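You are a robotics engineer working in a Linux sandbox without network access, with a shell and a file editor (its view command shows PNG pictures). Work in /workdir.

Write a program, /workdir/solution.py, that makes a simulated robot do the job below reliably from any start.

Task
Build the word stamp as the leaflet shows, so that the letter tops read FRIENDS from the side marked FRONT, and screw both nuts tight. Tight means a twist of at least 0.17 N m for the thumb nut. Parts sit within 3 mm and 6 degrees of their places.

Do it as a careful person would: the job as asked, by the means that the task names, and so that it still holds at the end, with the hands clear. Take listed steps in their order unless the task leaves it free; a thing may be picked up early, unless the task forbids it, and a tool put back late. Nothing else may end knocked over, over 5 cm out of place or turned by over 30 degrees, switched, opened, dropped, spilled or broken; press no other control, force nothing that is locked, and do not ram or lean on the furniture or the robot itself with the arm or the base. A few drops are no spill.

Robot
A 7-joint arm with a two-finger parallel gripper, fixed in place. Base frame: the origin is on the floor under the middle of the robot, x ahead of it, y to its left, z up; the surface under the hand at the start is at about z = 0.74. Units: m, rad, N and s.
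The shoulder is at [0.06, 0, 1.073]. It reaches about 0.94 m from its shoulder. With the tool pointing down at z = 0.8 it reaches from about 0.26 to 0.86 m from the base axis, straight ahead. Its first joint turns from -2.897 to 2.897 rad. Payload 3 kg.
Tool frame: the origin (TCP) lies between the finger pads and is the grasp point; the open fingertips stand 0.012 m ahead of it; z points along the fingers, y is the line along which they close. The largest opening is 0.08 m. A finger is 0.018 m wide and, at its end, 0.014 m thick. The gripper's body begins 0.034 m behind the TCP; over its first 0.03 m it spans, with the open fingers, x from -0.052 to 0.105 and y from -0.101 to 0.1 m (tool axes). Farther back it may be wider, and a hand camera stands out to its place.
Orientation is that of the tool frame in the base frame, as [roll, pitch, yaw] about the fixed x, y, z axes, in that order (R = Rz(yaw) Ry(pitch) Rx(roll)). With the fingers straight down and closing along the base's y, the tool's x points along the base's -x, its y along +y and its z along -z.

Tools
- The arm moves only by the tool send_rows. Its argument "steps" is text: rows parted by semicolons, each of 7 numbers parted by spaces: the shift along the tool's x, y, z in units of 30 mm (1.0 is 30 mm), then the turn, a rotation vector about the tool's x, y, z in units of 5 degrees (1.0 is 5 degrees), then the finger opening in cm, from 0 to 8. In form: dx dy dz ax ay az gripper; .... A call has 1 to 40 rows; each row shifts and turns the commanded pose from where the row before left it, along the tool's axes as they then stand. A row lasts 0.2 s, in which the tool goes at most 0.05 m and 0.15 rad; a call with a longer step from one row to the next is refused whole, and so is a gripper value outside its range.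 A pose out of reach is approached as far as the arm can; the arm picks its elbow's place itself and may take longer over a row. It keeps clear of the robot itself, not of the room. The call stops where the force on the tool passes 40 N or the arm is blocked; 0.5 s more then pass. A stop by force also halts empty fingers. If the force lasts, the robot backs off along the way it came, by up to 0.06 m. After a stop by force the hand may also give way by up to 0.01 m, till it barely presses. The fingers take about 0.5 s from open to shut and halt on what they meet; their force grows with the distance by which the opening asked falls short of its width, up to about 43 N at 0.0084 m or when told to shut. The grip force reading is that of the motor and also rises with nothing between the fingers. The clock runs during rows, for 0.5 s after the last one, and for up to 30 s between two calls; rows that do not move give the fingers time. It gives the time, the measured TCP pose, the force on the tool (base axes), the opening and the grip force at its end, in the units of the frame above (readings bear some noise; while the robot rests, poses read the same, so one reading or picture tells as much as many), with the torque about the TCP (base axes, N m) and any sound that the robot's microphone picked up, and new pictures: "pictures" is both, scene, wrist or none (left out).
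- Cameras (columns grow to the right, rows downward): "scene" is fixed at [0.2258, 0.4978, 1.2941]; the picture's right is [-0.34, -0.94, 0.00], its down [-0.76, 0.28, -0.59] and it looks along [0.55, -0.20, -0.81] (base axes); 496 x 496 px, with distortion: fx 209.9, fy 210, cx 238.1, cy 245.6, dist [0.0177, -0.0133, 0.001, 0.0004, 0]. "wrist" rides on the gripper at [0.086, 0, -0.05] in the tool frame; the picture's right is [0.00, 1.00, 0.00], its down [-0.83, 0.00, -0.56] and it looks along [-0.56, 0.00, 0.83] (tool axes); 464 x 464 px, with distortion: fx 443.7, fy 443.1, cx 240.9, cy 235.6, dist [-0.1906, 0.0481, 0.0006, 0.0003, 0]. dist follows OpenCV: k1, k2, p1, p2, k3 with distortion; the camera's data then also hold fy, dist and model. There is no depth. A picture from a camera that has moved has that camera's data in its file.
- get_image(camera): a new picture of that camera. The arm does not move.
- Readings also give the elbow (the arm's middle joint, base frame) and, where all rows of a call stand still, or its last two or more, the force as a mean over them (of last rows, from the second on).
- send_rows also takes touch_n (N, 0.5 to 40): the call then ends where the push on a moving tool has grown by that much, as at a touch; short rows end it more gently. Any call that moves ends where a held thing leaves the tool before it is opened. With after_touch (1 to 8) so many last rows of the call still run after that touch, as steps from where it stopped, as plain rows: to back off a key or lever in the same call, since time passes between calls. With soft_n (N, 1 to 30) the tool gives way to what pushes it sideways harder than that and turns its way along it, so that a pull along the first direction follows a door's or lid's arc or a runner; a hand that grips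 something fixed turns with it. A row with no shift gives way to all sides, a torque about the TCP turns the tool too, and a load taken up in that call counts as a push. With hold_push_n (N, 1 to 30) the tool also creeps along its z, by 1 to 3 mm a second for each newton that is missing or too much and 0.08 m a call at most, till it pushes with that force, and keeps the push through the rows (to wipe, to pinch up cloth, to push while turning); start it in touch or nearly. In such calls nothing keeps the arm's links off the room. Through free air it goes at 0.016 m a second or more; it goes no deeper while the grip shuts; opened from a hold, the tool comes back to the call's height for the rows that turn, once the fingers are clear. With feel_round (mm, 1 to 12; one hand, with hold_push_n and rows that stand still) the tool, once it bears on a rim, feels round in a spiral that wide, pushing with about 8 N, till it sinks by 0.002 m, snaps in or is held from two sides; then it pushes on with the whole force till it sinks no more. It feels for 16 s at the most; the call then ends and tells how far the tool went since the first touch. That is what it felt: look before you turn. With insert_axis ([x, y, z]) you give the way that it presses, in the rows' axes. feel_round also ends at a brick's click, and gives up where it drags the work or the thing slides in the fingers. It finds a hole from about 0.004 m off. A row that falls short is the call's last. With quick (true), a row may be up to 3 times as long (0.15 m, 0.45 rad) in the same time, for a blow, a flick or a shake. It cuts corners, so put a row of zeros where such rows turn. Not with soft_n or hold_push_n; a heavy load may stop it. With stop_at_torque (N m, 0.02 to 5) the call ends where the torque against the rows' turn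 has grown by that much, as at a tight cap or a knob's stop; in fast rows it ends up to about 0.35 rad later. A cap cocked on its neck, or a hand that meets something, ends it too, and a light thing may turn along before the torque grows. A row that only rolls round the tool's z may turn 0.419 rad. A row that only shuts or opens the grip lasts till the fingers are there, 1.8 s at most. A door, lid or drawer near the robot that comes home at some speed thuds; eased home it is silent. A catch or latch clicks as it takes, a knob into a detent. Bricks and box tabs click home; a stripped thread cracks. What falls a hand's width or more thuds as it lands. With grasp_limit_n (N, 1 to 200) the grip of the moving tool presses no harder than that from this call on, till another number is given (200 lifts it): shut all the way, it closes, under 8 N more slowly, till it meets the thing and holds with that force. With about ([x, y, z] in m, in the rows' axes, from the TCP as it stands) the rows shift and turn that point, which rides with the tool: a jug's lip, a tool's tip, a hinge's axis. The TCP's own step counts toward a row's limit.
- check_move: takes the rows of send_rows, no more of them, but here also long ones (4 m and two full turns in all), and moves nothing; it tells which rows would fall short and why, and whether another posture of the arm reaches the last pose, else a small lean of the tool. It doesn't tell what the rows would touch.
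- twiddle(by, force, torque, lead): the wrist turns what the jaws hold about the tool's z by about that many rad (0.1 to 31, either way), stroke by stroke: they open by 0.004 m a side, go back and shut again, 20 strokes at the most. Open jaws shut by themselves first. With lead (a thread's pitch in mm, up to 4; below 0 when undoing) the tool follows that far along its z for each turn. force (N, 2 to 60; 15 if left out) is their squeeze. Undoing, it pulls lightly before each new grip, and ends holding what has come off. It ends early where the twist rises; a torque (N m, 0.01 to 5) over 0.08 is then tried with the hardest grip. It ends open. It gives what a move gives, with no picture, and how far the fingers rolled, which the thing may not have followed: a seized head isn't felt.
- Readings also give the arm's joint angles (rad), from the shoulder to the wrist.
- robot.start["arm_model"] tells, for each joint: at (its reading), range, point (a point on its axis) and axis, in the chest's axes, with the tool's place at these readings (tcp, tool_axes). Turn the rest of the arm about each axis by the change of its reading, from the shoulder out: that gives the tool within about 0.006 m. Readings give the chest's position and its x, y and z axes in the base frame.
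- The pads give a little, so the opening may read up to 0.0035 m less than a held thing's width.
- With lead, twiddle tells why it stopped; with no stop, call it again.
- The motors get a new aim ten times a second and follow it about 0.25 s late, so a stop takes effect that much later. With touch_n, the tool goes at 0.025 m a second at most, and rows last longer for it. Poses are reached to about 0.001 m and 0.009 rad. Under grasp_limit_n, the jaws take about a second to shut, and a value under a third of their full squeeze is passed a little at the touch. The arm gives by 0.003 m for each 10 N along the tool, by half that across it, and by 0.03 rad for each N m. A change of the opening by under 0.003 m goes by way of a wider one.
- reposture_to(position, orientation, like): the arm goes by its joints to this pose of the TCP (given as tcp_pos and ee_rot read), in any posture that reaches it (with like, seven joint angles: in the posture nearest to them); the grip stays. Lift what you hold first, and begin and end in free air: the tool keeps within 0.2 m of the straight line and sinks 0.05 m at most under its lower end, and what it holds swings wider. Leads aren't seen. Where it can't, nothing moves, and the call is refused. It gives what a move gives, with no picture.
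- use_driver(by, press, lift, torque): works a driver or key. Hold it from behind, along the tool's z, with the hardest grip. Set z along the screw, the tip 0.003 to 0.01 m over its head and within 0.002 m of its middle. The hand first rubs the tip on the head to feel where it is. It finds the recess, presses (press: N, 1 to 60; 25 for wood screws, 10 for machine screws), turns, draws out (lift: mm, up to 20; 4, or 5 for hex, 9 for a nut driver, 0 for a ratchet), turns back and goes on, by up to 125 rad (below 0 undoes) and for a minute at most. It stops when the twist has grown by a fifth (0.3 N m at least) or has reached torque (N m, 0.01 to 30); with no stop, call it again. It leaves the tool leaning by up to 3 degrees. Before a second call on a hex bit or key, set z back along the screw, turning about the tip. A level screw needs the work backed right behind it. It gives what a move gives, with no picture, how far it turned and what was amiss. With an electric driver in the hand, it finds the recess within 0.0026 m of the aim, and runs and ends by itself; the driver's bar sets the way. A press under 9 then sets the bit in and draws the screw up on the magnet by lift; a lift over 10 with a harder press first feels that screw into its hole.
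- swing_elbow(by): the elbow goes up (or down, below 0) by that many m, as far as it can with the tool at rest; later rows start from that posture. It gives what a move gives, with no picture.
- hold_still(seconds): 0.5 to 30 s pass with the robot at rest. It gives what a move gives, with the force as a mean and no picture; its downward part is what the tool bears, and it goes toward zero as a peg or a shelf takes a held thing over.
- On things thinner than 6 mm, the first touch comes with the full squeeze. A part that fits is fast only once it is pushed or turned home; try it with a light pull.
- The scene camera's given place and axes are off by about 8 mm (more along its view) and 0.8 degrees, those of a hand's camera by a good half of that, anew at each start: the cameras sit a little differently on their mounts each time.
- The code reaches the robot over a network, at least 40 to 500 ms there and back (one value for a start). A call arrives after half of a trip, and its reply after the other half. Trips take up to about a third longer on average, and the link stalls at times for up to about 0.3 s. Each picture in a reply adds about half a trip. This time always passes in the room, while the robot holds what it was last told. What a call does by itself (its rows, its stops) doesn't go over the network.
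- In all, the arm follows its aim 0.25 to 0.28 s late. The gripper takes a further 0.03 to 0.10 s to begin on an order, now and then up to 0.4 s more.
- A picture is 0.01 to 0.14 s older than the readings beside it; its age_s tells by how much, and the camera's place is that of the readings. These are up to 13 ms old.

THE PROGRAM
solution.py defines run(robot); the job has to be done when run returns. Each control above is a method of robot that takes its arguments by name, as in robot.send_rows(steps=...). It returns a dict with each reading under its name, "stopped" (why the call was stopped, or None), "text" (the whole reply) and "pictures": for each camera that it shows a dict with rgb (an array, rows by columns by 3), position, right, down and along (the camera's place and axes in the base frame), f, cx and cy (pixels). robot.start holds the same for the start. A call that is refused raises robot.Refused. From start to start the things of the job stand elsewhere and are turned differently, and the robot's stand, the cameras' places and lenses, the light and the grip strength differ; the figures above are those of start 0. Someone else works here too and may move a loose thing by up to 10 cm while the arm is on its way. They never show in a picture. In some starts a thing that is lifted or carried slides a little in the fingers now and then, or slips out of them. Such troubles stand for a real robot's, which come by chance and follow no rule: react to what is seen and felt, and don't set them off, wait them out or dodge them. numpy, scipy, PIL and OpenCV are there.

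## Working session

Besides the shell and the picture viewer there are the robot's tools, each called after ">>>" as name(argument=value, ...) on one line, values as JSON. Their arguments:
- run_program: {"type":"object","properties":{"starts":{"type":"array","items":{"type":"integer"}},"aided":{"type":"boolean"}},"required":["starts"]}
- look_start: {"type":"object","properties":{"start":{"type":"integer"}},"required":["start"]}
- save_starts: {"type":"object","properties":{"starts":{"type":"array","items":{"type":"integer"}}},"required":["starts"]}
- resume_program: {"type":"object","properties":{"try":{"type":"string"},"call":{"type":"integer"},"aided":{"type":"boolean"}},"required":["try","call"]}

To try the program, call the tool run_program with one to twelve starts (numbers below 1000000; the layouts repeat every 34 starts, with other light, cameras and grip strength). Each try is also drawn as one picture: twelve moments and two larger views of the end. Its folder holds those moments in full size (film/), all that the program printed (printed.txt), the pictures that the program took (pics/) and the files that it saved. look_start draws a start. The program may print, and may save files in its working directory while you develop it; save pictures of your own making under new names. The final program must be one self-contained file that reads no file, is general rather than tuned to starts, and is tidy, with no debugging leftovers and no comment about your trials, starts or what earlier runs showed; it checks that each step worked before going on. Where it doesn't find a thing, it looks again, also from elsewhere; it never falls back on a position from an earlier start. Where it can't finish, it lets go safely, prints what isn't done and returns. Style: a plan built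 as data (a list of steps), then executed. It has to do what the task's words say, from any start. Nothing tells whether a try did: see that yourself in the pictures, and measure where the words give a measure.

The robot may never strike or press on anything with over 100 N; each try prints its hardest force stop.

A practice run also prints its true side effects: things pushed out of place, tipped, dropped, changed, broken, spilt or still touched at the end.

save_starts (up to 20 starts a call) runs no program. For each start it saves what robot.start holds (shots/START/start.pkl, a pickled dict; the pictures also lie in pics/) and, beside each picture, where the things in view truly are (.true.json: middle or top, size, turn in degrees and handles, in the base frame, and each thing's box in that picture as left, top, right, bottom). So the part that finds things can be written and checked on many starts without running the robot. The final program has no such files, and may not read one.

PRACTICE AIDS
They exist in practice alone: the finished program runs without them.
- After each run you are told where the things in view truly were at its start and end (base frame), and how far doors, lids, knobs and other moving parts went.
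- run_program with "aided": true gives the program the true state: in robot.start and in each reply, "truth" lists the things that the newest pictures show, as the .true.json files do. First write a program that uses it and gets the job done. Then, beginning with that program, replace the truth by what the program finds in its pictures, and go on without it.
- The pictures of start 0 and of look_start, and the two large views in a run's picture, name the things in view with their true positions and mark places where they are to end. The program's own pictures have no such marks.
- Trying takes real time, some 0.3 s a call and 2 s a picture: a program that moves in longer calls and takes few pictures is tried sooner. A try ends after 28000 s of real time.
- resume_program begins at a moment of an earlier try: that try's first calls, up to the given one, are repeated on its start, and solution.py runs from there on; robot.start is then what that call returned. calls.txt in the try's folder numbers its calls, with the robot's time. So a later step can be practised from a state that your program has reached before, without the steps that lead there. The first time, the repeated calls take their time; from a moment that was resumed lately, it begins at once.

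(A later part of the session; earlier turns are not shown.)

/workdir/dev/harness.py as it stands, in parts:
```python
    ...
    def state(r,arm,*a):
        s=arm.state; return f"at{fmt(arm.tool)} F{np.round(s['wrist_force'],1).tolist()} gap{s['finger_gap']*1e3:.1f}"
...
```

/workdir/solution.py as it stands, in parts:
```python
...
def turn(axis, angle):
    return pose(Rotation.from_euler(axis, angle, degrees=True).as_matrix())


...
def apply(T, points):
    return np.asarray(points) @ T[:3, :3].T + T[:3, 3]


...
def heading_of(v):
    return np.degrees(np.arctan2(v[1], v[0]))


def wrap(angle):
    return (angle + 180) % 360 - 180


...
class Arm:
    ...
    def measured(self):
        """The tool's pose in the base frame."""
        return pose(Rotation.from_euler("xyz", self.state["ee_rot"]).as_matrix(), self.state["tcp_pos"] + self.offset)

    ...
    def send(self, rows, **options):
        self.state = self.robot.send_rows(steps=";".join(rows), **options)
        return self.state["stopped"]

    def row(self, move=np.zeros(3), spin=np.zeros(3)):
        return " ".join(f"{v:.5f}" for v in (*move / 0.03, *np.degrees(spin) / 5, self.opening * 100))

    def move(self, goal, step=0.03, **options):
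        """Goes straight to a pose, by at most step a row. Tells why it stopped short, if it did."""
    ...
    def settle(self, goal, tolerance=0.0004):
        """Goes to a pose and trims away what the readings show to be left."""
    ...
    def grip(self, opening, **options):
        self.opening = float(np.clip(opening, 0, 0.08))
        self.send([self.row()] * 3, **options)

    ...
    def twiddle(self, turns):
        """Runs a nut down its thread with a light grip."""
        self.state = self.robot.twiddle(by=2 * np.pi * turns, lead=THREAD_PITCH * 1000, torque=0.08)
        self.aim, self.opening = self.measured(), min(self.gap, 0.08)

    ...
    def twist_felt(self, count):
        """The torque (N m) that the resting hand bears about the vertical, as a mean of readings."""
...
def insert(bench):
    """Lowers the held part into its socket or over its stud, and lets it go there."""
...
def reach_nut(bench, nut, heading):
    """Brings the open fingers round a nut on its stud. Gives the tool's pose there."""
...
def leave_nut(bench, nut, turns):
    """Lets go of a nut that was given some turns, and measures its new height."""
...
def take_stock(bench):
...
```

```bash
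cd /workdir; cat src/c_view.py
```

```text
# ---------------------------------------------------------------- pictures

# Each paint's ranges of hue (degrees) and saturation, under white light.
PAINTS = {
    "red": [(-7, 14, 0.25, 1)], "orange": [(18, 29.5, 0.64, 1)], "yellow": [(40.5, 52, 0.45, 1)],
    "green": [(88, 135, 0.2, 1)], "teal": [(162, 188, 0.25, 1)], "blue": [(200, 234, 0.14, 1)],
    "purple": [(258, 332, 0.11, 1)], "rubber": [(-2, 18, 0.35, 1)], "wood": [(29, 39, 0.33, 0.7)],
    "brown": [(15, 28.5, 0.15, 0.62)], "brass": [(31, 47, 0.68, 1), (42, 68, 0.25, 1)],
    "mat": [(136, 162, 0.13, 0.4)], "steel": [(-360, 360, -1, 0.12)], "paper": [(30, 75, 0.075, 0.26)],
}


class View:
    """A picture with its camera's pose. mount corrects the given pose, in the camera's axes."""

    def __init__(self, picture, place=np.eye(4), mount=np.zeros(6), white=np.ones(3), hand=np.eye(4), gap=None):
        self.picture, self.paints = picture, {}
        self.rgb = (picture["rgb"] / white).astype(np.float32)
        self.given = pose(np.c_[picture["right"], picture["down"], picture["along"]], picture["position"])
        self.focal = np.array([picture["f"], picture.get("fy", picture["f"])])
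        self.centre = np.array([picture["cx"], picture["cy"]])
        self.dist = np.array(picture.get("dist", np.zeros(5)), float)
        self.hand, self.gap = hand, gap
        self.locate(place, mount)

    def locate(self, place, mount):
        self.place, self.pose = place, inv(place) @ self.given @ twist(mount)
        self.eye = self.pose[:3, 3]
        return self

    @property
    def fingers(self):
        return [] if self.gap is None else swollen(placed(inv(self.place) @ self.hand, fingers(self.gap)), 0.001)

    def project(self, points):
        d = (np.asarray(points) - self.eye) @ self.pose[:3, :3]
        depth = np.maximum(d[..., 2], 1e-3)
        x, y = d[..., 0] / depth, d[..., 1] / depth
        k1, k2, p1, p2, k3 = self.dist
        r = np.minimum(x * x + y * y, 3.0)
        gain = 1 + r * (k1 + r * (k2 + r * k3))
        bent = [x * gain + 2 * p1 * x * y + p2 * (r + 2 * x * x), y * gain + p1 * (r + 2 * y * y) + 2 * p2 * x * y]
        return np.clip(np.stack(bent, -1) * self.focal + self.centre, -2000, 2000)

    def ray(self, pixel):
        flat = (np.array(pixel, float) - self.centre) / self.focal
        x, y = cv2.undistortPoints(flat.reshape(1, 1, 2), np.eye(3), self.dist).ravel()
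        return unit(self.pose[:3, :3] @ [x, y, 1])

    def scale(self, point):
        """Pixels per metre at a point."""
        return self.focal[0] / norm(point - self.eye)

    def inside(self, pixels, margin=4):
        return np.all((pixels > margin) & (pixels < np.array(self.rgb.shape[1::-1]) - margin), -1)

    def rectify(self, image, xs, ys, z):
        """The image as seen from above on the level z; rows follow ys, columns xs."""
        X, Y = np.meshgrid(xs, ys)
        return sample(image, self.project(np.stack([X, Y, np.full_like(X, z)], -1)), cv2.BORDER_CONSTANT)

    @cached_property
    def hsv(self):
        return cv2.cvtColor(cv2.GaussianBlur(self.rgb, (0, 0), 0.7) / 255, cv2.COLOR_RGB2HSV).transpose(2, 0, 1)

    @cached_property
    def clear(self):
        """1 where the fingers don't cover the picture."""
        mask = np.ones(self.rgb.shape[:2], np.float32)
        for box in self.fingers:
            fill(mask, self.project(skin([box], 1.0)), 0)
        return mask

    def painted(self, paint, near=None):
        """How much each pixel looks like a paint, from 0 to 1. Print on a thing at near is painted over."""
        size = 1 if near is None else 2 * int(0.0017 * self.scale(near)) + 3
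        if (paint, size) not in self.paints:
            hue, saturation, value = self.hsv
            match = np.zeros_like(hue)
            for first, last, pale, deep in PAINTS[paint]:
                inside = np.minimum(((last - first) / 2 - abs(wrap(hue - (first + last) / 2))) / 3,
                                    np.minimum(saturation - pale, deep + 0.05 * (deep == 1) - saturation) / 0.08)
                match = np.maximum(match, np.clip(np.minimum(inside + 0.5, value / 0.05 - 1), 0, 1))
            kernel = cv2.getStructuringElement(cv2.MORPH_ELLIPSE, (size, size))
            self.paints[paint, size] = cv2.morphologyEx(match * self.clear, cv2.MORPH_CLOSE, kernel)
        return self.paints[paint, size]


def white_point(views):
    """The light's tint, from the grey table."""
    pixels = np.vstack([view.picture["rgb"][::4, ::4].reshape(-1, 3) for view in views]).astype(float)
    high, low = pixels.max(1), pixels.min(1)
    grey = pixels[(low > 0.8 * high) & (high > 60) & (high < 225)]
    return np.median(grey / grey.mean(1, keepdims=True), 0)


def fill(image, pixels, value):
    cv2.fillConvexPoly(image, cv2.convexHull(np.round(pixels * 8).astype(np.int32)), value, shift=3)


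def sample(image, pixels, border=cv2.BORDER_REPLICATE):
    grid = pixels.astype(np.float32).reshape(len(pixels), -1, 2)
    values = cv2.remap(image, grid, None, cv2.INTER_LINEAR, borderMode=border)
    return values.reshape(pixels.shape[:-1] + image.shape[2:])


# ---------------------------------------------------------------- fitting a known shape to pictures

def visible_edges(view, pieces, T, blockers):
    """For each piece of a thing at T: its edge points in sight, their pixels, the picture's way out of the
    piece at each, and which of them lie on its silhouette."""
    eye, blockers = apply(inv(T), view.eye), placed(inv(T), list(blockers) + view.fingers)
    for piece in pieces:
        middle = piece.box[0][:3, 3]
        points, tangents, rim = piece.edges(eye, 5 / view.scale(apply(T, middle)))
        solids = [other.box for other in pieces if other is not piece and other.high > other.low]
        pixels = view.project(apply(T, points))
        keep = view.inside(pixels) & ~hidden(points, eye, solids + blockers)
        if keep.any():
            across = unit(view.project(apply(T, points + 1e-4 * tangents)) - pixels)[:, ::-1] * [1, -1]
            outward = np.sum(across * (view.project(apply(T, points + 0.01 * (points - middle))) - pixels), 1)
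            across *= np.where((outward < 0) != bool(piece.hole), -1, 1)[:, None]
            yield piece, points[keep], pixels[keep], across[keep], rim[keep]


def find_steps(image, pixels, across, reach, falling):
    """Near each pixel, the offset of the image's steepest fall (or change), and its height."""
    offsets = np.arange(-reach - 1, reach + 1.01, 0.5)
    line = pixels[:, None] + offsets[:, None] * across[:, None]
    profile = sum(sample(image, line + k * (across[:, ::-1] * [1, -1])[:, None]) for k in (-1, 0, 1)) / 3
    steps, offsets = profile[:, :-4] - profile[:, 4:], offsets[2:-2]
    steps = steps if falling else norm(steps, axis=-1)
    rows, i = np.arange(len(steps)), (steps * np.exp(-0.5 * (offsets / reach) ** 2)).argmax(1)
    inner = np.clip(i, 1, len(offsets) - 2)
    a, b, c = (steps[rows, inner + k] for k in (-1, 0, 1))
    return offsets[inner] + 0.5 * np.clip(0.5 * (a - c) / np.minimum(a - 2 * b + c, -1e-6), -1, 1), b * (i == inner)


def edge_marks(view, pieces, T, blockers, reach):
    """Pairs a thing's edge points with edges in the picture: over a wide reach with the ends of its paint,
    over a narrow one with any change of colour. Gives points, pixels and directions, and the points' count."""
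    marks, count = [np.zeros((0, 7))], 0
    for piece, points, pixels, across, rim in visible_edges(view, pieces, T, blockers):
        if reach > 3:
            offset, height = find_steps(paint_of(view, piece, T), pixels, across, reach, True)
            use = rim & (height > 0.25) & (piece is pieces[0] or piece.paint != pieces[0].paint)
        else:
            offset, height = find_steps(view.rgb, pixels, across, reach, False)
            use = height > 7
        marks.append(np.c_[points, pixels + offset[:, None] * across, across][use])
        count += len(points)
    return np.vstack(marks), count


def paint_of(view, piece, T):
    return view.painted(piece.paint, T[:3, 3] if piece.paint in WORD.values() else None)


def misses(view, T, marks):
    """How far, in pixels, the marked points of a thing at T lie off their edges."""
    return np.sum((view.project(apply(T, marks[:, :3])) - marks[:, 3:5]) * marks[:, 5:], 1)


def robust_fit(residuals, spreads, tolerance, start):
    """The parameters, each with its expected spread about 0, that suit the residuals best."""
    spreads = np.maximum(spreads, 1e-9)
    d = start / spreads
    base = residuals(start) / tolerance
    J = np.stack([(residuals((d + 1e-3 * e) * spreads) / tolerance - base) / 1e-3 for e in np.eye(len(d))], 1)
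    step = np.zeros(len(d))
    for slack in (16, 8, 4, 2, 1, 1, 1, 1):
        weighed = J.T / (1 + (base + J @ step) ** 2 / slack)
        step = -np.linalg.solve(weighed @ J + np.eye(len(d)), weighed @ base + d)
    return (d + step) * spreads


def refine(views, pieces, T, spreads, blockers=(), reaches=(10, 7, 4, 2.5, 2), axes=np.eye(3)):
    """Moves a thing from T till its edges meet those in the views; gives its pose and the share of edges met.
    spreads are its expected shifts (m) and turns (rad) along and about the axes."""
    pivot, d = pose(axes, apply(T, pieces[0].box[0][:3, 3])), np.zeros(6)

    def moved(d):
        return pivot @ twist(d) @ inv(pivot) @ T

    def residuals(d):
        trial = moved(d)
        return np.concatenate([misses(view, trial, m) for view, m in zip(views, marks)])

    for reach in reaches:
        marks, counts = zip(*[edge_marks(view, pieces, moved(d), blockers, reach) for view in views])
        d = robust_fit(residuals, spreads, 0.3 * reach, d)
    return moved(d), np.sum(abs(residuals(d)) < 1.2) / max(sum(counts), 1)


def slide_onto_paint(view, pieces, T, reach, blockers=()):
    """Shifts a thing level, by up to reach, to where its silhouette best meets the ends of its paint."""
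    step = max(2 / view.scale(T[:3, 3]), reach / 12)
    ticks = np.arange(-reach, reach + step / 2, step)
    moves = np.stack(np.meshgrid(ticks, ticks, [0.0]), -1).reshape(-1, 1, 3)
    score = -norm(moves[:, 0], axis=1) / reach
    for piece, points, _, across, rim in visible_edges(view, pieces, T, blockers):
        if rim.any():
            paint, pixels = paint_of(view, piece, T), view.project(apply(T, points[rim]) + moves)
            fall = sample(paint, pixels - 3 * across[rim]) - sample(paint, pixels + 3 * across[rim])
            score += np.sum(fall * view.inside(pixels), 1)
    return shift(*moves[score.argmax(), 0]) @ T


def agreement(view, pieces, T):
    """The area (m2) of a thing at T that shows the right paint less that which doesn't, and the whole area."""
    eye = apply(inv(T), view.eye)
    pieces = sorted((p for p in pieces if p.open_to(eye)), key=lambda p: -abs(eye[2] - (p.low + p.high) / 2))
    hulls = [view.project(apply(T, piece.corners)) for piece in pieces]
    size = view.rgb.shape[1::-1]
    low, high = np.clip(np.vstack(hulls).min(0), 0, size).astype(int), np.clip(np.vstack(hulls).max(0) + 2, 0, size).astype(int)
    if min(high - low) < 1:
        return np.zeros(2)
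    window = np.s_[low[1]:high[1], low[0]:high[0]]
    labels, sums = np.zeros((high - low)[::-1], np.uint8), np.zeros(2)
    for k, hull in enumerate(hulls, 1):
        fill(labels, hull - low, k)
    labels[view.clear[window] == 0] = 0
    for k, piece in enumerate(pieces, 1):
        if not piece.hole:
            paint = paint_of(view, piece, T)[window][labels == k]
            weight = {"wood": 0.4, "rubber": 1.5}.get(piece.paint, 1.0)
            sums += weight * np.array([2 * paint.sum() - paint.size, paint.size])
    return sums / view.scale(T[:3, 3]) ** 2
```

```bash
cd /workdir; cat src/d_find.py; cat dev/harness.py; cat dev/tw.sh dev/lg.sh
```

```text
# ---------------------------------------------------------------- finding things

CELL = 0.003
MAP_X, MAP_Y = np.arange(-0.6, 0.6, CELL), np.arange(-0.39, 0.42, CELL)
MAP = np.stack(np.meshgrid(MAP_X, MAP_Y, [0.0]), -1)[:, :, 0]


def on_map(image, points):
    """What a map of the table holds at points."""
    cells = np.clip(np.round((points[:, 1::-1] - MAP[0, 0, 1::-1]) / CELL).astype(int), 0, np.array(MAP.shape[:2]) - 1)
    return image[cells[:, 0], cells[:, 1]]


def over(points, box, margin=0.0):
    """Which points lie over or under a box."""
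    return np.all(abs(apply(inv(box[0]), points))[..., :2] < box[1][:2] + margin, -1)


def sightings(part, views, taken):
    """Rough poses where the views show the part's paint in a patch of its size, the likeliest first.
    The boxes in taken are left out."""
    main, long = part.pieces[0], part.long
    seen = np.max([view.rectify(paint_of(view, main, np.eye(4)), MAP_X, MAP_Y, -0.022 if long else -0.012)
                   for view in views], 0)
    seen[np.any([over(MAP, box) for box in taken], 0)] = 0
    ticks = np.arange(-1, 1.001, 1 / round((part.length / 2 + 0.03) / CELL))
    grid = np.stack(np.meshgrid(ticks, ticks, [0.0]), -1)[:, :, 0] * (len(ticks) // 2) * CELL
    yaws, scores = np.arange(0, 180, 3 if long else 45), []
    for yaw in yaws:
        local = apply(turn("z", -yaw), grid)
        inside = over(local, main.box) & ~(long & (abs(local[..., 0]) < 0.045))
        around = over(local, main.box, 0.012 if long else 0.022) & ~over(local, main.box, 0.004 if long else 0.012)
        scores.append(cv2.filter2D(seen, -1, inside / inside.sum() - 1.5 * around / around.sum()))
    best, found = np.max(scores, 0), []
    while best.max() > 0.25 and len(found) < 4:
        i = np.unravel_index(best.argmax(), best.shape)
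        level = floor_under(MAP[i]) + (0.005 if long else 0.018)
        found.append(shift(*MAP[i][:2], level) @ turn("z", yaws[np.argmax([s[i] for s in scores])]) @ shift(*-part.middle))
        best[norm(MAP - MAP[i], axis=-1) < 0.012 + part.length / 2] = 0
    return found


def patch_ray(view, part, near):
    """The ray to the middle of the patch of a part's paint near a point, or None."""
    paint, scale = paint_of(view, part.pieces[0], shift(*near)), view.scale(near)
    solid = cv2.morphologyEx(np.uint8(paint > 0.5), cv2.MORPH_OPEN, np.ones((3, 3), np.uint8))
    bridge = 2 * int((0.008 if part.letter else 0.001) * scale) + 1
    solid = cv2.morphologyEx(solid, cv2.MORPH_CLOSE, np.ones((bridge, bridge), np.uint8))
    best = (0.05, None)
    for contour in cv2.findContours(solid, cv2.RETR_EXTERNAL, cv2.CHAIN_APPROX_SIMPLE)[0]:
        moments = cv2.moments(cv2.convexHull(contour))
        area = moments["m00"] / scale ** 2 / 0.0005
        if area > 0.15:
            middle = np.array([moments["m10"], moments["m01"]]) / moments["m00"]
            weight = min(area, 1 / area) * np.exp(-0.5 * (norm(middle - view.project(near)) / scale / 0.02) ** 2)
            best = max(best, (weight, view.ray(middle)), key=lambda b: b[0])
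    return best[1]


def lettering(views, part, T):
    """How well the top of a peg at T shows its letter and underline, from -1 to 1; None if it is out of sight."""
    ink = np.zeros((200, 200), np.uint8)
    cv2.putText(ink, part.letter, (30, 160), cv2.FONT_HERSHEY_SIMPLEX, 5, 255, 19)
    x, y, width, height = cv2.boundingRect(ink)
    half = 5 if part.letter == "I" else 22
    template = np.zeros((88, 62), np.float32)
    template[12:64, 31 - half:31 + half] = cv2.resize(ink[y:y + height, x:x + width], (2 * half, 52))
    template[73:80, 7:55] = 255
    template = cv2.GaussianBlur(template, (0, 0), 2.5) * (-1 if part.pieces[0].paint in ("orange", "yellow") else 1)
    face = apply(T, np.stack(np.meshgrid(np.arange(-30.5, 31), np.arange(43.5, -44, -1), [0.0]), -1)[:, :, 0] * 0.00025)
    scores = []
    for view in views:
        pixels = view.project(face)
        if angle_between(view.eye - T[:3, 3], T[:3, 2]) < 72 and view.inside(pixels, 0).all():
            patch = sample(view.rgb.sum(-1), pixels)
            scores.append(cv2.matchTemplate(patch, template[3:-3, 3:-3], cv2.TM_CCOEFF_NORMED).max())
    return max(scores, default=None)


def judge(views, part, T):
    """Turns a peg at T to the way its letter reads. Gives the pose and its merit, in m2 of matching paint."""
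    merit = sum(agreement(view, part.pieces, T)[0] for view in views) / len(views)
    if part.letter and lettering(views, part, T) is not None:
        reading, T = max(((lettering(views, part, U), U) for U in (T, T @ turn("z", 180))), key=lambda r: r[0])
        merit += 0.0003 * (reading - 0.35)
    return T, merit


def recognise(views, part, rough, blockers):
    """The pose of a part near a rough one, from views of several sides, and the share of its edges met;
    None if they don't show it."""
    near = apply(rough, part.middle)
    if part.long:
        trials = [slide_onto_paint(view, part.pieces, rough @ turn("z", a), 0.015) for view in views for a in (-2, 2)]
    else:
        rays = [(view.eye, way) for view in views if (way := patch_ray(view, part, near)) is not None]
        if len(rays) < 2:
            return None
        crosses = [np.eye(3) - np.outer(way, way) for _, way in rays]
        near = np.linalg.solve(sum(crosses) + 0.01 * np.eye(3), sum(c @ r[0] for c, r in zip(crosses, rays)) + 0.01 * near)
        trials = []
        for rest in part.rests:
            poses = [shift(*near) @ turn("z", yaw) @ rest @ shift(*-part.middle) for yaw in range(0, 360, 12)]
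            merits = np.array([sum(agreement(view, part.pieces, T)[0] for view in views) for T in poses])
            peaks = [k for k in np.argsort(-merits) if merits[k] >= max(merits[k - 1], merits[(k + 1) % len(poses)])]
            trials += [poses[k] for k in peaks[:3]]
    best = (-np.inf, None, 0)
    for trial in trials:
        T, share = refine(views, part.pieces, trial, [0.006] * 3 + [0.03, 0.03, 0.1], blockers)
        T, merit = judge(views, part, T)
        lowest = apply(T, part.corners)[:, 2].min() - floor_under(apply(T, part.middle))
        merit += 0.0004 * share - 0.08 * max(-lowest - 0.002, 0) - 0.01 * np.clip(lowest - 0.003, 0, 0.006)
        best = max(best, (merit, T, share), key=lambda b: b[0])
    return (squared_up(part, best[1]), best[2]) if shows(views, part, *best[1:]) else None


def shows(views, part, T, share):
    """Whether the views bear out a part's pose: its edges, its paint, which gloss may wash out, and its letter."""
    matching, whole = sum(agreement(view, part.pieces, T) for view in views)
    reading = lettering(views, part, T) if part.letter and T[2, 2] > 0.9 else None
    if reading is not None and reading < max(0.35, lettering(views, part, T @ turn("z", 180))):
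        return False
    return share > 0.48 and matching > max(1.3 - 2 * share, -0.2) * whole


def squared_up(part, T):
    """The pose with a slight tilt, which is the measuring's own, taken out."""
    axes = [2] if part.pieces[0].paint == "brass" else [0, 1, 2]
    up = max((sign * T[:3, k] for k in axes for sign in (-1, 1)), key=lambda axis: axis[2])
    if angle_between(up, UP) > (0.8 if part.long else 6):
        return T
    pivot = shift(*apply(T, part.middle))
    return pivot @ raising(up) @ inv(pivot) @ T


def follow(view, part, blockers):
    """The pose of a part that may have shifted a little, from one more view; None if it isn't there."""
    starts = part.pose, slide_onto_paint(view, part.pieces, part.pose, 0.008, blockers)
    spreads = [0.003, 0.003, 0.0002, 0, 0, 0.003 if part.long else 0.03]
    T, share = max((refine([view], part.pieces, T, spreads, blockers, reaches)
                    for T, reaches in zip(starts, [(2.5, 2, 2), (5, 2.5, 2)])), key=lambda r: r[1])
    return T if shows([view], part, T, share) else None


def find_board(view, z):
    """The bench frame as a picture in the base frame shows it (wooden board, green mat), and how well."""
    cell, size = 0.006, 70
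    xs, ys = np.arange(-0.7, 1.5, cell), np.arange(-1.4, 1.4, cell)
    seen = view.rectify(np.ones(view.rgb.shape[:2], np.float32), xs, ys, z) > 0.99
    red, green, blue = view.rgb.transpose(2, 0, 1) / (view.rgb.sum(-1) + 40)
    maps = [view.rectify(feature, xs, ys, z) for feature in (red - blue, green - red)]
    maps = [np.where(seen, flat - np.median(flat[seen]), 0).astype(np.float32) for flat in maps]
    ticks = np.arange(-size, size + 1) * cell
    grid = np.stack(np.meshgrid(ticks, ticks, [0.0]), -1)[:, :, 0]
    X, Y = np.meshgrid(xs[size:-size], ys[size:-size])
    best = (-np.inf, None)
    for yaw in range(-180, 180, 2):
        local = apply(turn("z", -yaw), grid)
        metal, board = over(local, PLATE.box), over(local, BOARD)
        mat, around = over(local, MAT.box) & ~metal, over(local, BOARD, 0.04) & ~board
        metal, mat, around, wood = (area / area.sum() for area in (metal, mat, around, board & ~mat & ~metal))
        templates = wood - (around + mat) / 2, 2 * mat - wood - (around + metal) / 2
        score = sum(cv2.matchTemplate(m, t.astype(np.float32), cv2.TM_CCORR) for m, t in zip(maps, templates))
        back = turn("z", yaw)[:2, 1]
        score[(X * back[0] + Y * back[1] < 0) | (np.hypot(X, Y) > 1.0)] = -1
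        i = np.unravel_index(score.argmax(), score.shape)
        if score[i] > best[0]:
            best = (score[i], shift(X[i], Y[i], z - BOARD_Z) @ turn("z", yaw))
    return best[1], best[0]


def fit_board(view, reach, blockers=()):
    """Where one view shows the board, in the bench frame as it stands, and the share of its edges met."""
    blockers, T = [CLAMP, *blockers], np.eye(4)
    if reach > 0.015:
        spins = [slide_onto_paint(view, LANDMARKS, turn("z", a), reach, blockers) for a in range(-4, 5, 2)]
        T = max((refine([view], LANDMARKS, T, [0.01, 0.01, 0.01, 0, 0, 0.03], blockers) for T in spins), key=lambda r: r[1])[0]
    elif reach > 0.003:
        T = slide_onto_paint(view, LANDMARKS, T, reach, blockers)
    spreads = [reach / 3, reach / 3, 0.001 if reach > 0.013 else 0.0001, 0, 0, reach]
    T, _ = refine([view], LANDMARKS, T, spreads, blockers, (7, 4, 2.5, 2))
    starts = [np.eye(4), *[shift(y=y) @ T for y in (-0.002, 0, 0.002)]]
    return max((refine([view], LANDMARKS, T, spreads, blockers, (2.5, 2, 2)) for T in starts), key=lambda r: r[1])


def calibrate(views, place, mount, level_spread):
    """Fits the board's place and the wrist camera's mount together; also gives the share of edges met."""
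    marks, count = [], 0
    for view in views:
        T, _ = fit_board(view.locate(place, mount), 0.014)
        T, _ = refine([view], LANDMARKS, T, [0.006] * 3 + [0.01] * 3, [CLAMP])
        found, expected = edge_marks(view, LANDMARKS, T, [CLAMP], 2)
        marks.append(found)
        count += expected

    def moved(d):
        return place @ twist([*d[:3], 0, 0, d[3]]), mount + d[4:]

    def residuals(d):
        return np.concatenate([misses(view.locate(*moved(d)), np.eye(4), m) for view, m in zip(views, marks)])

    d = np.zeros(10)
    for tolerance in (5, 2, 0.6, 0.6):
        d = robust_fit(residuals, [0.02, 0.02, level_spread, 0.05, *[0.005] * 3, *[0.008] * 3], tolerance, d)
    return *moved(d), np.sum(abs(residuals(d)) < 1.2) / max(count, 1)


def leaflet_box(x, y, yaw, half_width):
    """The leaflet, which leans back from the middle of its lower edge at x, y."""
    return shift(x, y, TABLE_Z) @ turn("z", yaw) @ turn("x", 54) @ shift(0, 0.165, -0.03), np.array([half_width, 0.17, 0.033])


def find_leaflet(views):
    """The leaflet's box from its lower edge, or None."""
    paper = np.max([view.rectify(view.painted("paper"), MAP_X, MAP_Y, TABLE_Z) for view in views], 0) > 0.5
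    paper = cv2.morphologyEx(np.uint8(paper & (MAP[..., 1] > 0.17) & (abs(MAP[..., 0]) < 0.3)), cv2.MORPH_CLOSE, np.ones((3, 3), np.uint8))
    paper = cv2.morphologyEx(paper, cv2.MORPH_OPEN, np.ones((5, 5), np.uint8)) > 0
    xs, ys = MAP_X[paper.any(0)], MAP_Y[paper.argmax(0)][paper.any(0)]
    if len(xs) < 0.3 / CELL:
        return None
    slope = max(np.arange(-0.15, 0.151, 0.01), key=lambda k: np.sum(abs(ys - k * xs - np.median(ys - k * xs)) < CELL))
    level = np.median(ys - slope * xs)
    left, right = xs[abs(ys - slope * xs - level) < 3 * CELL][[0, -1]]
    middle = (left + right) / 2
    return leaflet_box(middle, level + slope * middle - CELL, np.degrees(slope), 0.215 + abs(right - left - 0.42) / 2)


def find_cloths(views):
    """A height map of the big coloured things that lie beside the board."""
    shown, coloured = np.zeros(MAP.shape[:2]), np.zeros(MAP.shape[:2])
    for view in views:
        shown += view.rectify(view.clear, MAP_X, MAP_Y, TABLE_Z) > 0.99
        coloured += view.rectify(view.clear * (view.hsv[1] > 0.35), MAP_X, MAP_Y, TABLE_Z) > 0.5
    cloth = np.uint8((coloured > 0.6 * shown) & ~over(MAP, BOARD, 0.004) & (abs(MAP[..., 0]) < 0.55))
    cores = cv2.morphologyEx(cloth, cv2.MORPH_OPEN, np.ones((13, 13), np.uint8))
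    cloth &= cv2.dilate(cores, np.ones((11, 11), np.uint8))
    depth = cv2.distanceTransform(cloth, cv2.DIST_L2, 3) * CELL
    return np.where(cloth, TABLE_Z + np.minimum(0.008 + 1.5 * depth, 0.06), -1.0)


def find_spares(views):
    """Boxes for the other letters' pegs, which stand in the racks."""
    spares = []
    for x, y in RACK_SLOTS:
        top = skin([span((x - 0.005, x + 0.005), (y - 0.008, y + 0.008), (0.007, 0.007))], 0.002)
        if all(sample(view.painted(paint, top[0]), view.project(top), cv2.BORDER_CONSTANT).mean() < 0.6
               for view in views for paint in ("wood", *WORD.values())):
            spares.append(span((x - 0.009, x + 0.009), (y - 0.012, y + 0.012), (BOARD_Z, 0.007)))
    return spares




# ================= dev harness
import pickle, time, traceback, builtins
DROPS={'peg':1,'handle bar':2,'left nut':1,'right nut':1}
def _install():
    G=globals(); out=open('log.txt','w'); S=dict(depth=0,bench=None,npic=0,truth={},pics=[],last=None)
    def say(*a): builtins.print(f"{S['bench'].arm.state['time_s'] if S['bench'] else 0:7.1f} "+' '*S['depth']+' '.join(str(x) for x in a),file=out,flush=True)
    def fmt(x):
        if isinstance(x,Part): return x.name
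        if isinstance(x,Hold): 
            return f"Hold(c{x.cost:.1f} w{x.width*1e3:.0f} o{x.opening*1e3:.0f} fits{int(x.fits)} rest{angle_between(x.rest[:3,2],UP):.0f} {fmt(x.tool)})"
        if isinstance(x,np.ndarray) and x.shape==(4,4):
            return f"[{x[0,3]*1e3:.1f} {x[1,3]*1e3:.1f} {x[2,3]*1e3:.1f} h{heading_of(x[:,0]):.1f} t{angle_between(x[:3,2],UP):.1f}]"
        if isinstance(x,np.ndarray): return str(np.round(x,4).tolist()) if x.size<8 else '#'
        if isinstance(x,(float,np.floating)): return f'{x:.4f}'
        if isinstance(x,(list,tuple)): return '('+' '.join(map(fmt,x[:4]))+')'
        if isinstance(x,View): return f"v{x.picture.get('n','?')}"
        if isinstance(x,(Bench,Arm)): return ''
        return str(x)[:90] if x is None or isinstance(x,(str,int,bool,np.bool_)) else '.'
    def true_of(part):
        b=S['bench']; key={'h':'handle bar'}.get(part.name[0]) or (part.pieces[0].paint+' letter peg' if part.letter else 'thumb nut')
        return [t for t in S['last'] or [] if t['name']==key]
    def tfmt(t):
        b=S['bench']; p=apply(inv(b.arm.place),t['centre'])*1e3
        return f"T<{p[0]:.1f} {p[1]:.1f} {p[2]:.1f} y{wrap(t.get('yaw',0)-heading_of(b.arm.place[:,0])):.0f} t{t.get('tilt')}>"
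    def centre(part,T): return apply(T,(0,0,-0.0184) if part.letter else (0,0,0.016) if part.long else (0,0,-0.0075))
    def trace(owner,name,enter=True,post=None,show=None):
        f=owner[name] if isinstance(owner,dict) else getattr(owner,name)
        def g(*a,**k):
            args=' '.join(fmt(x) for x in (a if show is None else [a[i] for i in show if i<len(a)]))+' '+' '.join(f'{n}={fmt(v)}' for n,v in k.items())
            if enter: say('>',name,args)
            S['depth']+=1; t0=time.process_time()
            try: r=f(*a,**k)
            except Exception as e:
                S['depth']-=1; say('!',name,repr(e)[:200]); raise
            S['depth']-=1; dt=time.process_time()-t0
            if not enter or r is not None or post: say('<',name,'' if enter else args,'=',fmt(r),post(r,*a) if post else '',f'{dt:.0f}s' if dt>4 and not enter else '')
            return r
        if isinstance(owner,dict): owner[name]=g
        else: setattr(owner,name,g)
    def state(r,arm,*a):
        s=arm.state; return f"at{fmt(arm.tool)} F{np.round(s['wrist_force'],1).tolist()} gap{s['finger_gap']*1e3:.1f}"
    def cmp(part,T):
        if T is None: return ' '.join(map(tfmt,true_of(part)))
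        ts=sorted(true_of(part),key=lambda t:norm(apply(inv(S['bench'].arm.place),t['centre'])-centre(part,T)))[:1]
        return f"c{np.round(centre(part,T)*1e3,1).tolist()} "+' '.join(map(tfmt,ts))
    for n in ('pick_up','put_down','make_way','insert','inspect','leave_nut','let_go'): trace(G,n)
    trace(G,'carry_out',show=(1,))
    trace(G,'choose_hold',False,show=(1,2)); trace(G,'spot_for',False,show=(1,))
    trace(G,'follow',False,lambda r,v,p,b:cmp(p,r),show=(0,1)); trace(G,'recognise',False,lambda r,v,p,*a:cmp(p,r and r[0]),show=(0,1,2))
    def sh(r,views,part,T,share):
        m,w=sum(agreement(v,part.pieces,T) for v in views); return f"agree{m/max(w,1e-9):.2f} read{fmt(lettering(views,part,T) if part.letter else None)} "+cmp(part,T)
    trace(G,'shows',False,sh,show=(1,2,3))
    trace(G,'find_board',False,show=()); trace(G,'calibrate',False,lambda r,*a:fmt(r[1]),show=()); trace(G,'find_leaflet',False,show=()); trace(G,'find_spares',False,lambda r,*a:len(r),show=())
    def fr(r,v,reach,*a): return ' '.join(tfmt(t) for t in S['last'] or [] if t['name']=='letter frame')
    trace(G,'fit_board',False,fr,show=(0,1))
    trace(Bench,'find',show=()); trace(Bench,'survey')
    trace(Arm,'feel',False,lambda r,arm,*a:state(r,arm))
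    trace(Arm,'twiddle',False,lambda r,arm,*a:state(r,arm)+f" {arm.state['stopped']} "+arm.state['text'][-40:].replace('\n',' '))
    trace(Arm,'wrench',False,lambda r,arm,*a:state(r,arm)+f" M{arm.state['moment'][2]} ff{arm.state['finger_force']}"); trace(Arm,'twist_felt',False,lambda r,arm,n:f'h{heading_of(arm.tool[:,0]):.0f}')
    trace(Arm,'nudge',False,state); trace(Arm,'grip',False,state); trace(Arm,'settle',False,state)
    look=Arm.look
    def look2(arm):
        v=look(arm); S['npic']+=1; v.picture['n']=S['npic']; S['last']=arm.state.get('truth'); b=S['bench']
        rec=dict(picture=v.picture,hand=v.hand,gap=v.gap,place=arm.place,mount=arm.mount,white=arm.white,truth=S['last'],time=arm.state['time_s'],
                 held=b.held and b.held.name,hold=b.hold and b.hold.tool,parts={n:(p.pose,p.fitted) for n,p in b.parts.items()},why=traceback.extract_stack()[-2].name)
        with open('views.pkl','ab') as f: pickle.dump(rec,f)
        if b.held is not None: say('look',fmt(v),'held',cmp(b.held,arm.tool@inv(b.hold.tool)),fmt(arm.tool@inv(b.hold.tool)))
        for t in S['last'] or []:
            k=t['name']; old=S['truth'].get(k)
            if k!='thumb nut' and old and 'centre' in t and norm(np.array(old['centre'])-t['centre'])>0.003 and not (b.held and true_of(b.held) and k==true_of(b.held)[0]['name']): say('MOVED',k,tfmt(old),tfmt(t))
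            S['truth'][k]=t
        return v
    Arm.look=look2
    for n in ('send','swing'):
        def wrapit(f,n):
            def g(arm,*a,**k):
                r=f(arm,*a,**k); snd=arm.state.get('sound') or arm.state.get('sounds')
                if r or snd: say('STOP',n,fmt(r),snd or '',state(r,arm))
                return r
            return g
        setattr(Arm,n,wrapit(getattr(Arm,n),n))
    if DROPS:
        travel=Bench.travel; left={}
        def travel2(b,goal):
            rng=S.setdefault('rng',np.random.default_rng(int(b.robot.start['pictures']['wrist']['rgb'].sum())))
            if b.held is not None:
                kind='peg' if b.held.letter else b.held.name; left.setdefault(kind,DROPS.get(kind,0))
                if left[kind]>0 and rng.random()<(0.25 if kind=='peg' else 0.8):
                    left[kind]-=1; b.rise(); arm=b.arm; q=arm.joints+(arm.solve([goal])[0][0]-arm.joints)*rng.uniform(0.1,1)
                    T=inv(arm.place)@arm.forward(q[None])[0][0]
                    if b.path_is_clear(arm.joints,q):
                        try: arm.swing(T,q)
                        except b.robot.Refused: pass
                    say('DROP',b.held.name,fmt(arm.tool@inv(b.hold.tool))); v=rng.normal(0,0.012,3)*[1,1,0]; arm.opening=0.06
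                    arm.send([arm.row(v,[0,0,rng.normal(0,0.05)])]*3); arm.aim=arm.measured(); arm.grip(0); b.check_load()
            return travel(b,goal)
        Bench.travel=travel2
    init=Bench.__init__
    def init2(b,robot): init(b,robot); S['bench']=b
    Bench.__init__=init2
    def pr(*a): say('PRINT',*a); builtins.print(f"{S['bench'].arm.state['time_s']:.0f}",*a)
    G['print']=pr
    return say
_run=run
def run(robot):
    say=_install()
    try: _run(robot)
    except Exception: say(traceback.format_exc()); raise
awk -v a=$2 -v b=$3 '$1+0>=a && $1+0<=b' /workdir/runs/$1/log.txt | sed -e 's/  */ /g' | awk '/> carry_out/{printf "\n## %s %s %s: ",$4,$5,$6} /< twist_felt/{printf "%s%.2f ",$4==12?"*":"",$6} /< wrench/{printf "[%s %s %s]\n",$7,$(NF-2),$NF} /STOP/{printf "STOP "} /< shows (left|right) nut/{printf " -> z%s %s\n",$(NF-2),$(NF-1)}'
# lg.sh run from to
awk -v a=$2 -v b=$3 '$1+0>=a && $1+0<=b' /workdir/runs/$1/log.txt | sed -e 's/the force on the tool changed by as much as was asked; the commanded po/TOUCH/' -e 's/  */ /g' | grep -v -e '< grip 0.0[38]' -e '> let_go' | cut -c1-${4:-200}
```

```bash
cd /workdir; grep -h 'twiddle' runs/013_start10[345]/log.txt | cut -c1-260 | head -30; grep -h -o 'ff[0-9.]*' runs/014_*/log.txt | sort | uniq -c | sort -k2 | awk '{printf "%s:%s ",$2,$1}' | cut -c1-600; for r in runs/014_*; do echo $r $(grep -h -o 'ff[0-9.]*' $r/log.txt | head -3); done; ls runs/014_start149; head -c 1500 runs/014_start149/calls.txt; grep -n twiddle runs/014_start149/calls.txt | head
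```

```text
  987.2  < twiddle  2.4500  = None at[-91.8 -0.1 48.6 h-72.3 t179.9] F[-0.2, -0.4, -0.5] gap33.0 None t 40 N fingers rolled: 15.394 strokes: 7 
 1059.0  < twiddle  2.4500  = None at[91.4 -0.3 48.5 h-72.7 t179.5] F[0.4, -0.4, 0.0] gap32.0 None t 40 N fingers rolled: 15.394 strokes: 7 
 1130.5  < twiddle  2.4500  = None at[-91.8 -0.2 45.9 h-72.9 t179.1] F[-0.7, 1.3, -1.4] gap34.5 None t 40 N fingers rolled: 15.394 strokes: 7 
 1202.0  < twiddle  2.4500  = None at[91.9 -0.9 46.3 h-72.3 t179.6] F[0.2, 0.3, 0.0] gap34.2 None t 40 N fingers rolled: 15.394 strokes: 7 
 1171.1  < twiddle  2.4500  = None at[-91.1 -0.3 48.1 h-72.7 t179.3] F[0.2, 1.0, 0.0] gap31.8 None  1.0]] fingers rolled: 15.394 strokes: 7 
 1246.0  < twiddle  2.4500  = None at[91.9 -0.7 46.9 h-72.2 t179.5] F[0.0, -1.1, -0.2] gap31.8 None  1.0]] fingers rolled: 15.394 strokes: 7 
 1320.0  < twiddle  2.4500  = None at[-91.7 -0.3 45.7 h-72.6 t179.7] F[-0.4, -0.3, 0.2] gap34.4 None  1.0]] fingers rolled: 15.394 strokes: 7 
 1394.2  < twiddle  2.4500  = None at[92.2 -0.9 45.6 h-72.4 t179.6] F[-0.7, 0.0, 0.0] gap34.3 None  1.0]] fingers rolled: 15.394 strokes: 7 
 1364.0  < twiddle  2.4500  = None at[-91.5 -0.3 47.6 h-72.1 t179.4] F[0.0, 0.0, 0.6] gap31.9 None  1.0]] fingers rolled: 15.394 strokes: 7 
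 1445.4  < twiddle  2.4500  = None at[92.1 -0.6 48.4 h-165.8 t179.4] F[0.4, 0.1, -0.1] gap32.1 None , 1.0]] fingers rolled: 13.91 strokes: 9 
 1517.6  < twiddle  2.4500  = None at[92.3 -0.2 46.3 h-72.3 t179.7] F[0.0, 0.2, -0.2] gap33.8 None  1.0]] fingers rolled: 15.394 strokes: 7 
 1588.5  < twiddle  2.4500  = None at[-91.4 -0.0 45.6 h-73.1 t179.6] F[0.4, 0.3, -0.7] gap34.3 None  1.0]] fingers rolled: 15.394 strokes: 7 
ff22.1:1 ff22.5:5 ff22.6:9 ff22.7:11 ff22.8:10 ff22.9:11 ff23.0:8 ff23.1:6 ff23.2:10 ff23.3:6 ff23.4:3 ff23.5:3 ff23.6:1 ff23.7:2 ff25.4:4 ff25.5:3 ff25.6:3 ff25.7:6 ff25.8:8 ff25.9:13 ff26.0:8 ff26.1:12 ff26.2:12 ff26.3:10 ff26.4:4 ff26.5:1 ff26.6:2 ff41.7:2 ff41.8:1 ff41.9:1 ff42.2:2 ff42.3:2 ff42.5:1 
runs/014_start143
runs/014_start145
runs/014_start149 ff42.2 ff41.7 ff42.2
runs/014_start150
runs/014_start152 ff26.3 ff25.5 ff26.0
runs/014_start154 ff22.5 ff22.8 ff22.8
runs/014_start155
runs/014_start156
runs/014_start157
runs/014_start159
calls.txt
film
film.png
log.txt
pics
printed.txt
solution.py
views.pkl
1 1.0 s send_rows
2 1.5 s get_image
3 9.2 s send_rows
4 13.0 s reposture_to
5 14.1 s send_rows
6 15.3 s send_rows
7 21.6 s reposture_to
8 22.7 s send_rows
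9 25.5 s reposture_to
10 26.6 s send_rows
11 31.0 s reposture_to
12 32.0 s send_rows
13 36.2 s reposture_to
14 37.3 s send_rows
15 40.5 s reposture_to
16 41.5 s send_rows
17 51.0 s reposture_to
18 52.0 s send_rows
19 53.8 s reposture_to
20 54.9 s send_rows
21 58.0 s reposture_to
22 59.8 s send_rows
23 62.0 s reposture_to
24 63.0 s send_rows
25 66.8 s reposture_to
26 67.9 s send_rows
27 71.2 s reposture_to
28 72.9 s send_rows
29 77.2 s reposture_to
30 78.2 s send_rows
31 82.3 s reposture_to
32 83.3 s send_rows
33 91.4 s reposture_to
34 92.5 s send_rows
35 96.2 s reposture_to
36 97.3 s send_rows
37 104.2 s reposture_to
38 105.2 s send_rows
39 109.1 s reposture_to
40 110.1 s send_rows
41 117.7 s reposture_to
42 118.7 s send_rows
43 122.7 s reposture_to
44 123.7 s send_rows
45 131.3 s reposture_to
46 132.3 s send_rows
47 136.3 s reposture_to
48 137.3 s send_rows
49 144.6 s reposture_to
50 145.6 s send_rows
51 149.7 s reposture_to
52 150.7 s send_rows
53 159.0 s reposture_to
54 160.1 s send_rows
55 164.1 s reposture_to
56 165.2 s send_rows
57 171.4 s reposture_to
58 172.4 s send_rows
59 184.8 s reposture_to
60 185.9 s send_rows
61 190.1 s reposture_to
62 191.1 s send_rows
63 198.3 s reposture_to
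64 199.3 s send_rows
65 203.5 s reposture_to
66 204.5 s send_rows
67 212.1 s reposture_to
68 213.1 s send_rows
69 215.4 s reposture_to
570:570 1349.7 s twiddle
581:581 1427.7 s twiddle
591:591 1504.3 s twiddle
602:602 1582.8 s twiddle
613:613 1630.2 s twiddle
```

```bash
cd /workdir; sh dev/tw.sh 014_start149 0 9999 | tail -40; grep -n -B3 -A3 'STOP' runs/014_start150/log.txt | grep -v 'as much as was asked' | grep -B3 -A3 'STOP' | cut -c1-250 | head -60
```

```text
## set peg E: 
## set peg N: 
## set peg D: 
## set peg S: 
## read the word: 
## lay the handle: 
## put the left:  -> z-22.7 y180
 -> z-22.7 y-165
 -> z-22.7 y-165
 -> z41.3 y176

## put the right:  -> z-22.7 y-122
 -> z-22.7 y-138
 -> z-22.7 y-138
 -> z41.3 y156

## run the nuts:  -> z39.3 y13
 -> z39.3 y-6
 -> z37.3 y-140
 -> z36.3 y-169
 -> z36.3 y-134

## draw the left: -0.03 -0.02 -0.01 -0.01 0.01 -0.03 [False gap20.9 ff42.2]
-0.01 0.03 0.01 0.03 0.09 *0.07 0.17 *0.11 [True gap19.6 ff41.7]
 -> z35.3 y70

## tighten the right: -0.01 0.04 0.01 0.01 -0.01 -0.02 [False gap19.8 ff42.2]
0.04 0.00 0.02 -0.01 0.01 0.06 [False gap19.6 ff42.3]
0.07 -0.04 0.05 0.03 0.04 0.01 [False gap19.5 ff42.3]
0.07 0.09 0.09 0.10 0.09 0.10 [False gap19.7 ff41.9]
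0.14 0.13 0.17 *0.10 STOP [True gap19.8 ff41.8]
 -> z35.3 y156

## tighten the left: STOP [True gap19.8 ff42.5]
 -> z35.3 y70

## try the right: STOP [True gap19.8 ff41.7]
 -> z35.3 y156

## take the hand: 57-  316.8   look v42 held c[-58.3, -0.3, 26.6] T<-56.2 -0.5 27.4 y-0 t0> [-58.3 -0.3 45.0 h-0.1 t0.0]
58-  316.8   < fit_board v42 0.0020  = ([0.1 0.1 0.1 h0.1 t0.0] 0.8333) T<0.8 -0.7 15.4 y-0 t0> 
59-  319.8   < settle  [-55.6 0.0 40.5 h-0.0 t180.0]  = None at[-55.5 -0.3 40.6 h-0.2 t180.0] F[-0.8, 0.2, -0.1] gap23.2 
62:  330.7    STOP send stopped in row 10: it sank and bears again, or is held from two sides; the commanded pose   at[-55.6 -1.6 13.0 h-0.1 t179.3] F[2.0, 0.7, 0.9] gap23.2
63-  330.7   < feel  0.0040  = None at[-55.6 -1.6 13.0 h-0.1 t179.3] F[2.0, 0.7, 0.9] gap23.2 
64-  331.9   look v43 held c[-58.4, -1.4, -0.8] T<-56.2 -1.5 0.4 y-0 t1> [-58.3 -1.6 17.6 h-0.1 t0.7]
65-  331.9   > let_go  0.0338 
--
1395- 4908.0    < shows right nut [201.4 -250.6 -39.5 h-34.7 t180.0] 0.7304  = True agree0.79 readNone c[201.4, -250.6, -32.0] T<202.6 -250.4 -31.6 y69 t180> 
1396- 4908.0   < follow v342 right nut  = [201.4 -250.6 -39.5 h-34.7 t180.0] c[201.4, -250.6, -32.0] T<202.6 -250.4 -31.6 y69 t180> 
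1397- 4919.7   < settle  [201.4 -250.6 -22.5 h-139.7 t180.0]  = None at[201.7 -250.1 -23.8 h-139.7 t179.8] F[-0.1, 0.1, -0.2] gap35.6 
1398: 4921.2    STOP send stopped in row 2: the force on the tool passed its limit at 40 N (the readings are from af  at[201.1 -250.5 -22.5 h-139.7 t179.8] F[-0.2, 0.6, 0.0] gap19.7
1399- 4921.2   < grip  0  = None at[201.1 -250.5 -22.5 h-139.7 t179.8] F[-0.2, 0.6, 0.0] gap19.7 
1400- 4922.5   look v343 held c[201.4, -250.0, -32.0] T<202.6 -250.4 -30.6 y64 t180> [201.4 -250.0 -39.5 h-34.7 t179.9]
1401- 4924.8   < nudge  (0 0 0.0200) 0.0050  = None at[201.3 -250.3 -2.2 h-139.7 t179.8] F[0.4, 0.2, -0.5] gap19.2 
```

```bash
cd /workdir; sed -i 's/^DROPS=.*/DROPS={}/' dev/harness.py
cat > dev/exp2.py <<'EOF'

# ================= tightening experiment
_X=open('exp.txt','w')
def xs(*a): builtins.print(*a,file=_X,flush=True)
def nuts(bench,tag):
    arm=bench.arm
    arm.send([arm.row()],pictures='both'); tr=arm.state.get('truth') or []
    out=[]
    for t in tr:
        if t['name'] in('thumb nut','handle bar'):
            p=apply(inv(arm.place),t['centre'])*1e3
            out.append((p[0],f"{t['name'][0]}[x{p[0]:.1f} z{p[2]:.2f} y{t.get('yaw',0):.1f} t{t.get('tilt')}]"))
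    xs(f"{arm.state['time_s']:.0f}",tag,' '.join(s for _,s in sorted(out)))
def twid(bench,name,torque,turns=3):
    arm,nut=bench.arm,bench.parts[name]
    reach_nut(bench,nut,90)
    nuts(bench,'before')
    s=arm.state=bench.robot.twiddle(by=2*np.pi*turns,lead=1,torque=torque); arm.aim,arm.opening=arm.measured(),min(arm.gap,0.08)
    txt=s['text']; 
    xs('TWIDDLE',name,torque,'|',s['stopped'],'|',{k:v for k,v in s.items() if k not in('text','pictures','truth','chest axes','chest position','joint angles','elbow','stopped','tcp_pos','ee_rot')})
    if not hasattr(twid,'once'): twid.once=1; xs(txt)
    nuts(bench,'after')
    try: leave_nut(bench,nut,s.get('fingers rolled',0)/6.28)
    except Trouble as e: xs('trouble',e)
def probe(bench,name,levels):
    arm,nut=bench.arm,bench.parts[name]
    tool=reach_nut(bench,nut,135)
    for level in levels:
        arm.grip(0); base=arm.twist_felt(4); h0=heading_of(arm.tool[:,0]); g=arm.gap
        stopped=arm.move(inv(arm.place)@arm.aim@turn('z',45),stop_at_torque=level)
        m=arm.state['moment'][2]; h1=heading_of(arm.tool[:,0]); m2=arm.twist_felt(4); ff=arm.state['finger_force']
        arm.grip(0.03); arm.settle(tool)
        nuts(bench,f"probe {name} {level} base{base:.2f} gap{g*1e3:.1f} ff{ff} stop{bool(stopped)} turned{wrap(h0-h1):.0f} M{m:.2f} {m2:.2f}")
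    try: leave_nut(bench,nut,0)
    except Trouble as e: xs('trouble',e)
def experiment(bench):
    L,R='left nut','right nut'
    twid(bench,L,0.08); twid(bench,R,0.2); twid(bench,L,0.2); twid(bench,R,0.2); twid(bench,L,0.2)
    probe(bench,R,(0.12,0.16,0.2,0.2,0.24,0.24,0.28,0.32)); probe(bench,L,(0.12,0.16,0.2,0.2,0.24,0.24,0.28,0.32))
    twid(bench,R,0.25); twid(bench,L,0.25)
PLAN=[s for s in PLAN if s[1] not in (tighten,proofread) and not (s[0].startswith('set peg') and s[0][8] not in 'FS')]
PLAN.insert(-1,('experiment',experiment))
def take_stock2(bench):
    for l in 'RIEND': bench.parts.pop(f'peg {l}')
    take_stock(bench)
EOF
cat dev/mk.sh; sh dev/mk.sh dev; cat dev/exp2.py >> solution.py; python3 -c "import ast;ast.parse(open('solution.py').read())"; tail -5 solution.py
```

```text
cd /workdir; cat src/*.py > dev/lib.py
case "$1" in dev) cat dev/lib.py dev/harness.py > solution.py;; final) cp dev/lib.py solution.py;; esac
PLAN=[s for s in PLAN if s[1] not in (tighten,proofread) and not (s[0].startswith('set peg') and s[0][8] not in 'FS')]
PLAN.insert(-1,('experiment',experiment))
def take_stock2(bench):
    for l in 'RIEND': bench.parts.pop(f'peg {l}')
    take_stock(bench)
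```

```bash
cd /workdir; python3 - <<'EOF'
s=open('dev/exp2.py').read()
s=s[:s.index('PLAN=[s for')]+"PLAN=[s for s in PLAN if s[1] not in (tighten,proofread)]\nPLAN.insert(-1,('experiment',experiment))\n"
open('dev/exp2.py','w').write(s)
EOF
sh dev/mk.sh dev; cat dev/exp2.py >> solution.py; python3 -c "import ast;ast.parse(open('solution.py').read())"
```

```text
(no output)
```

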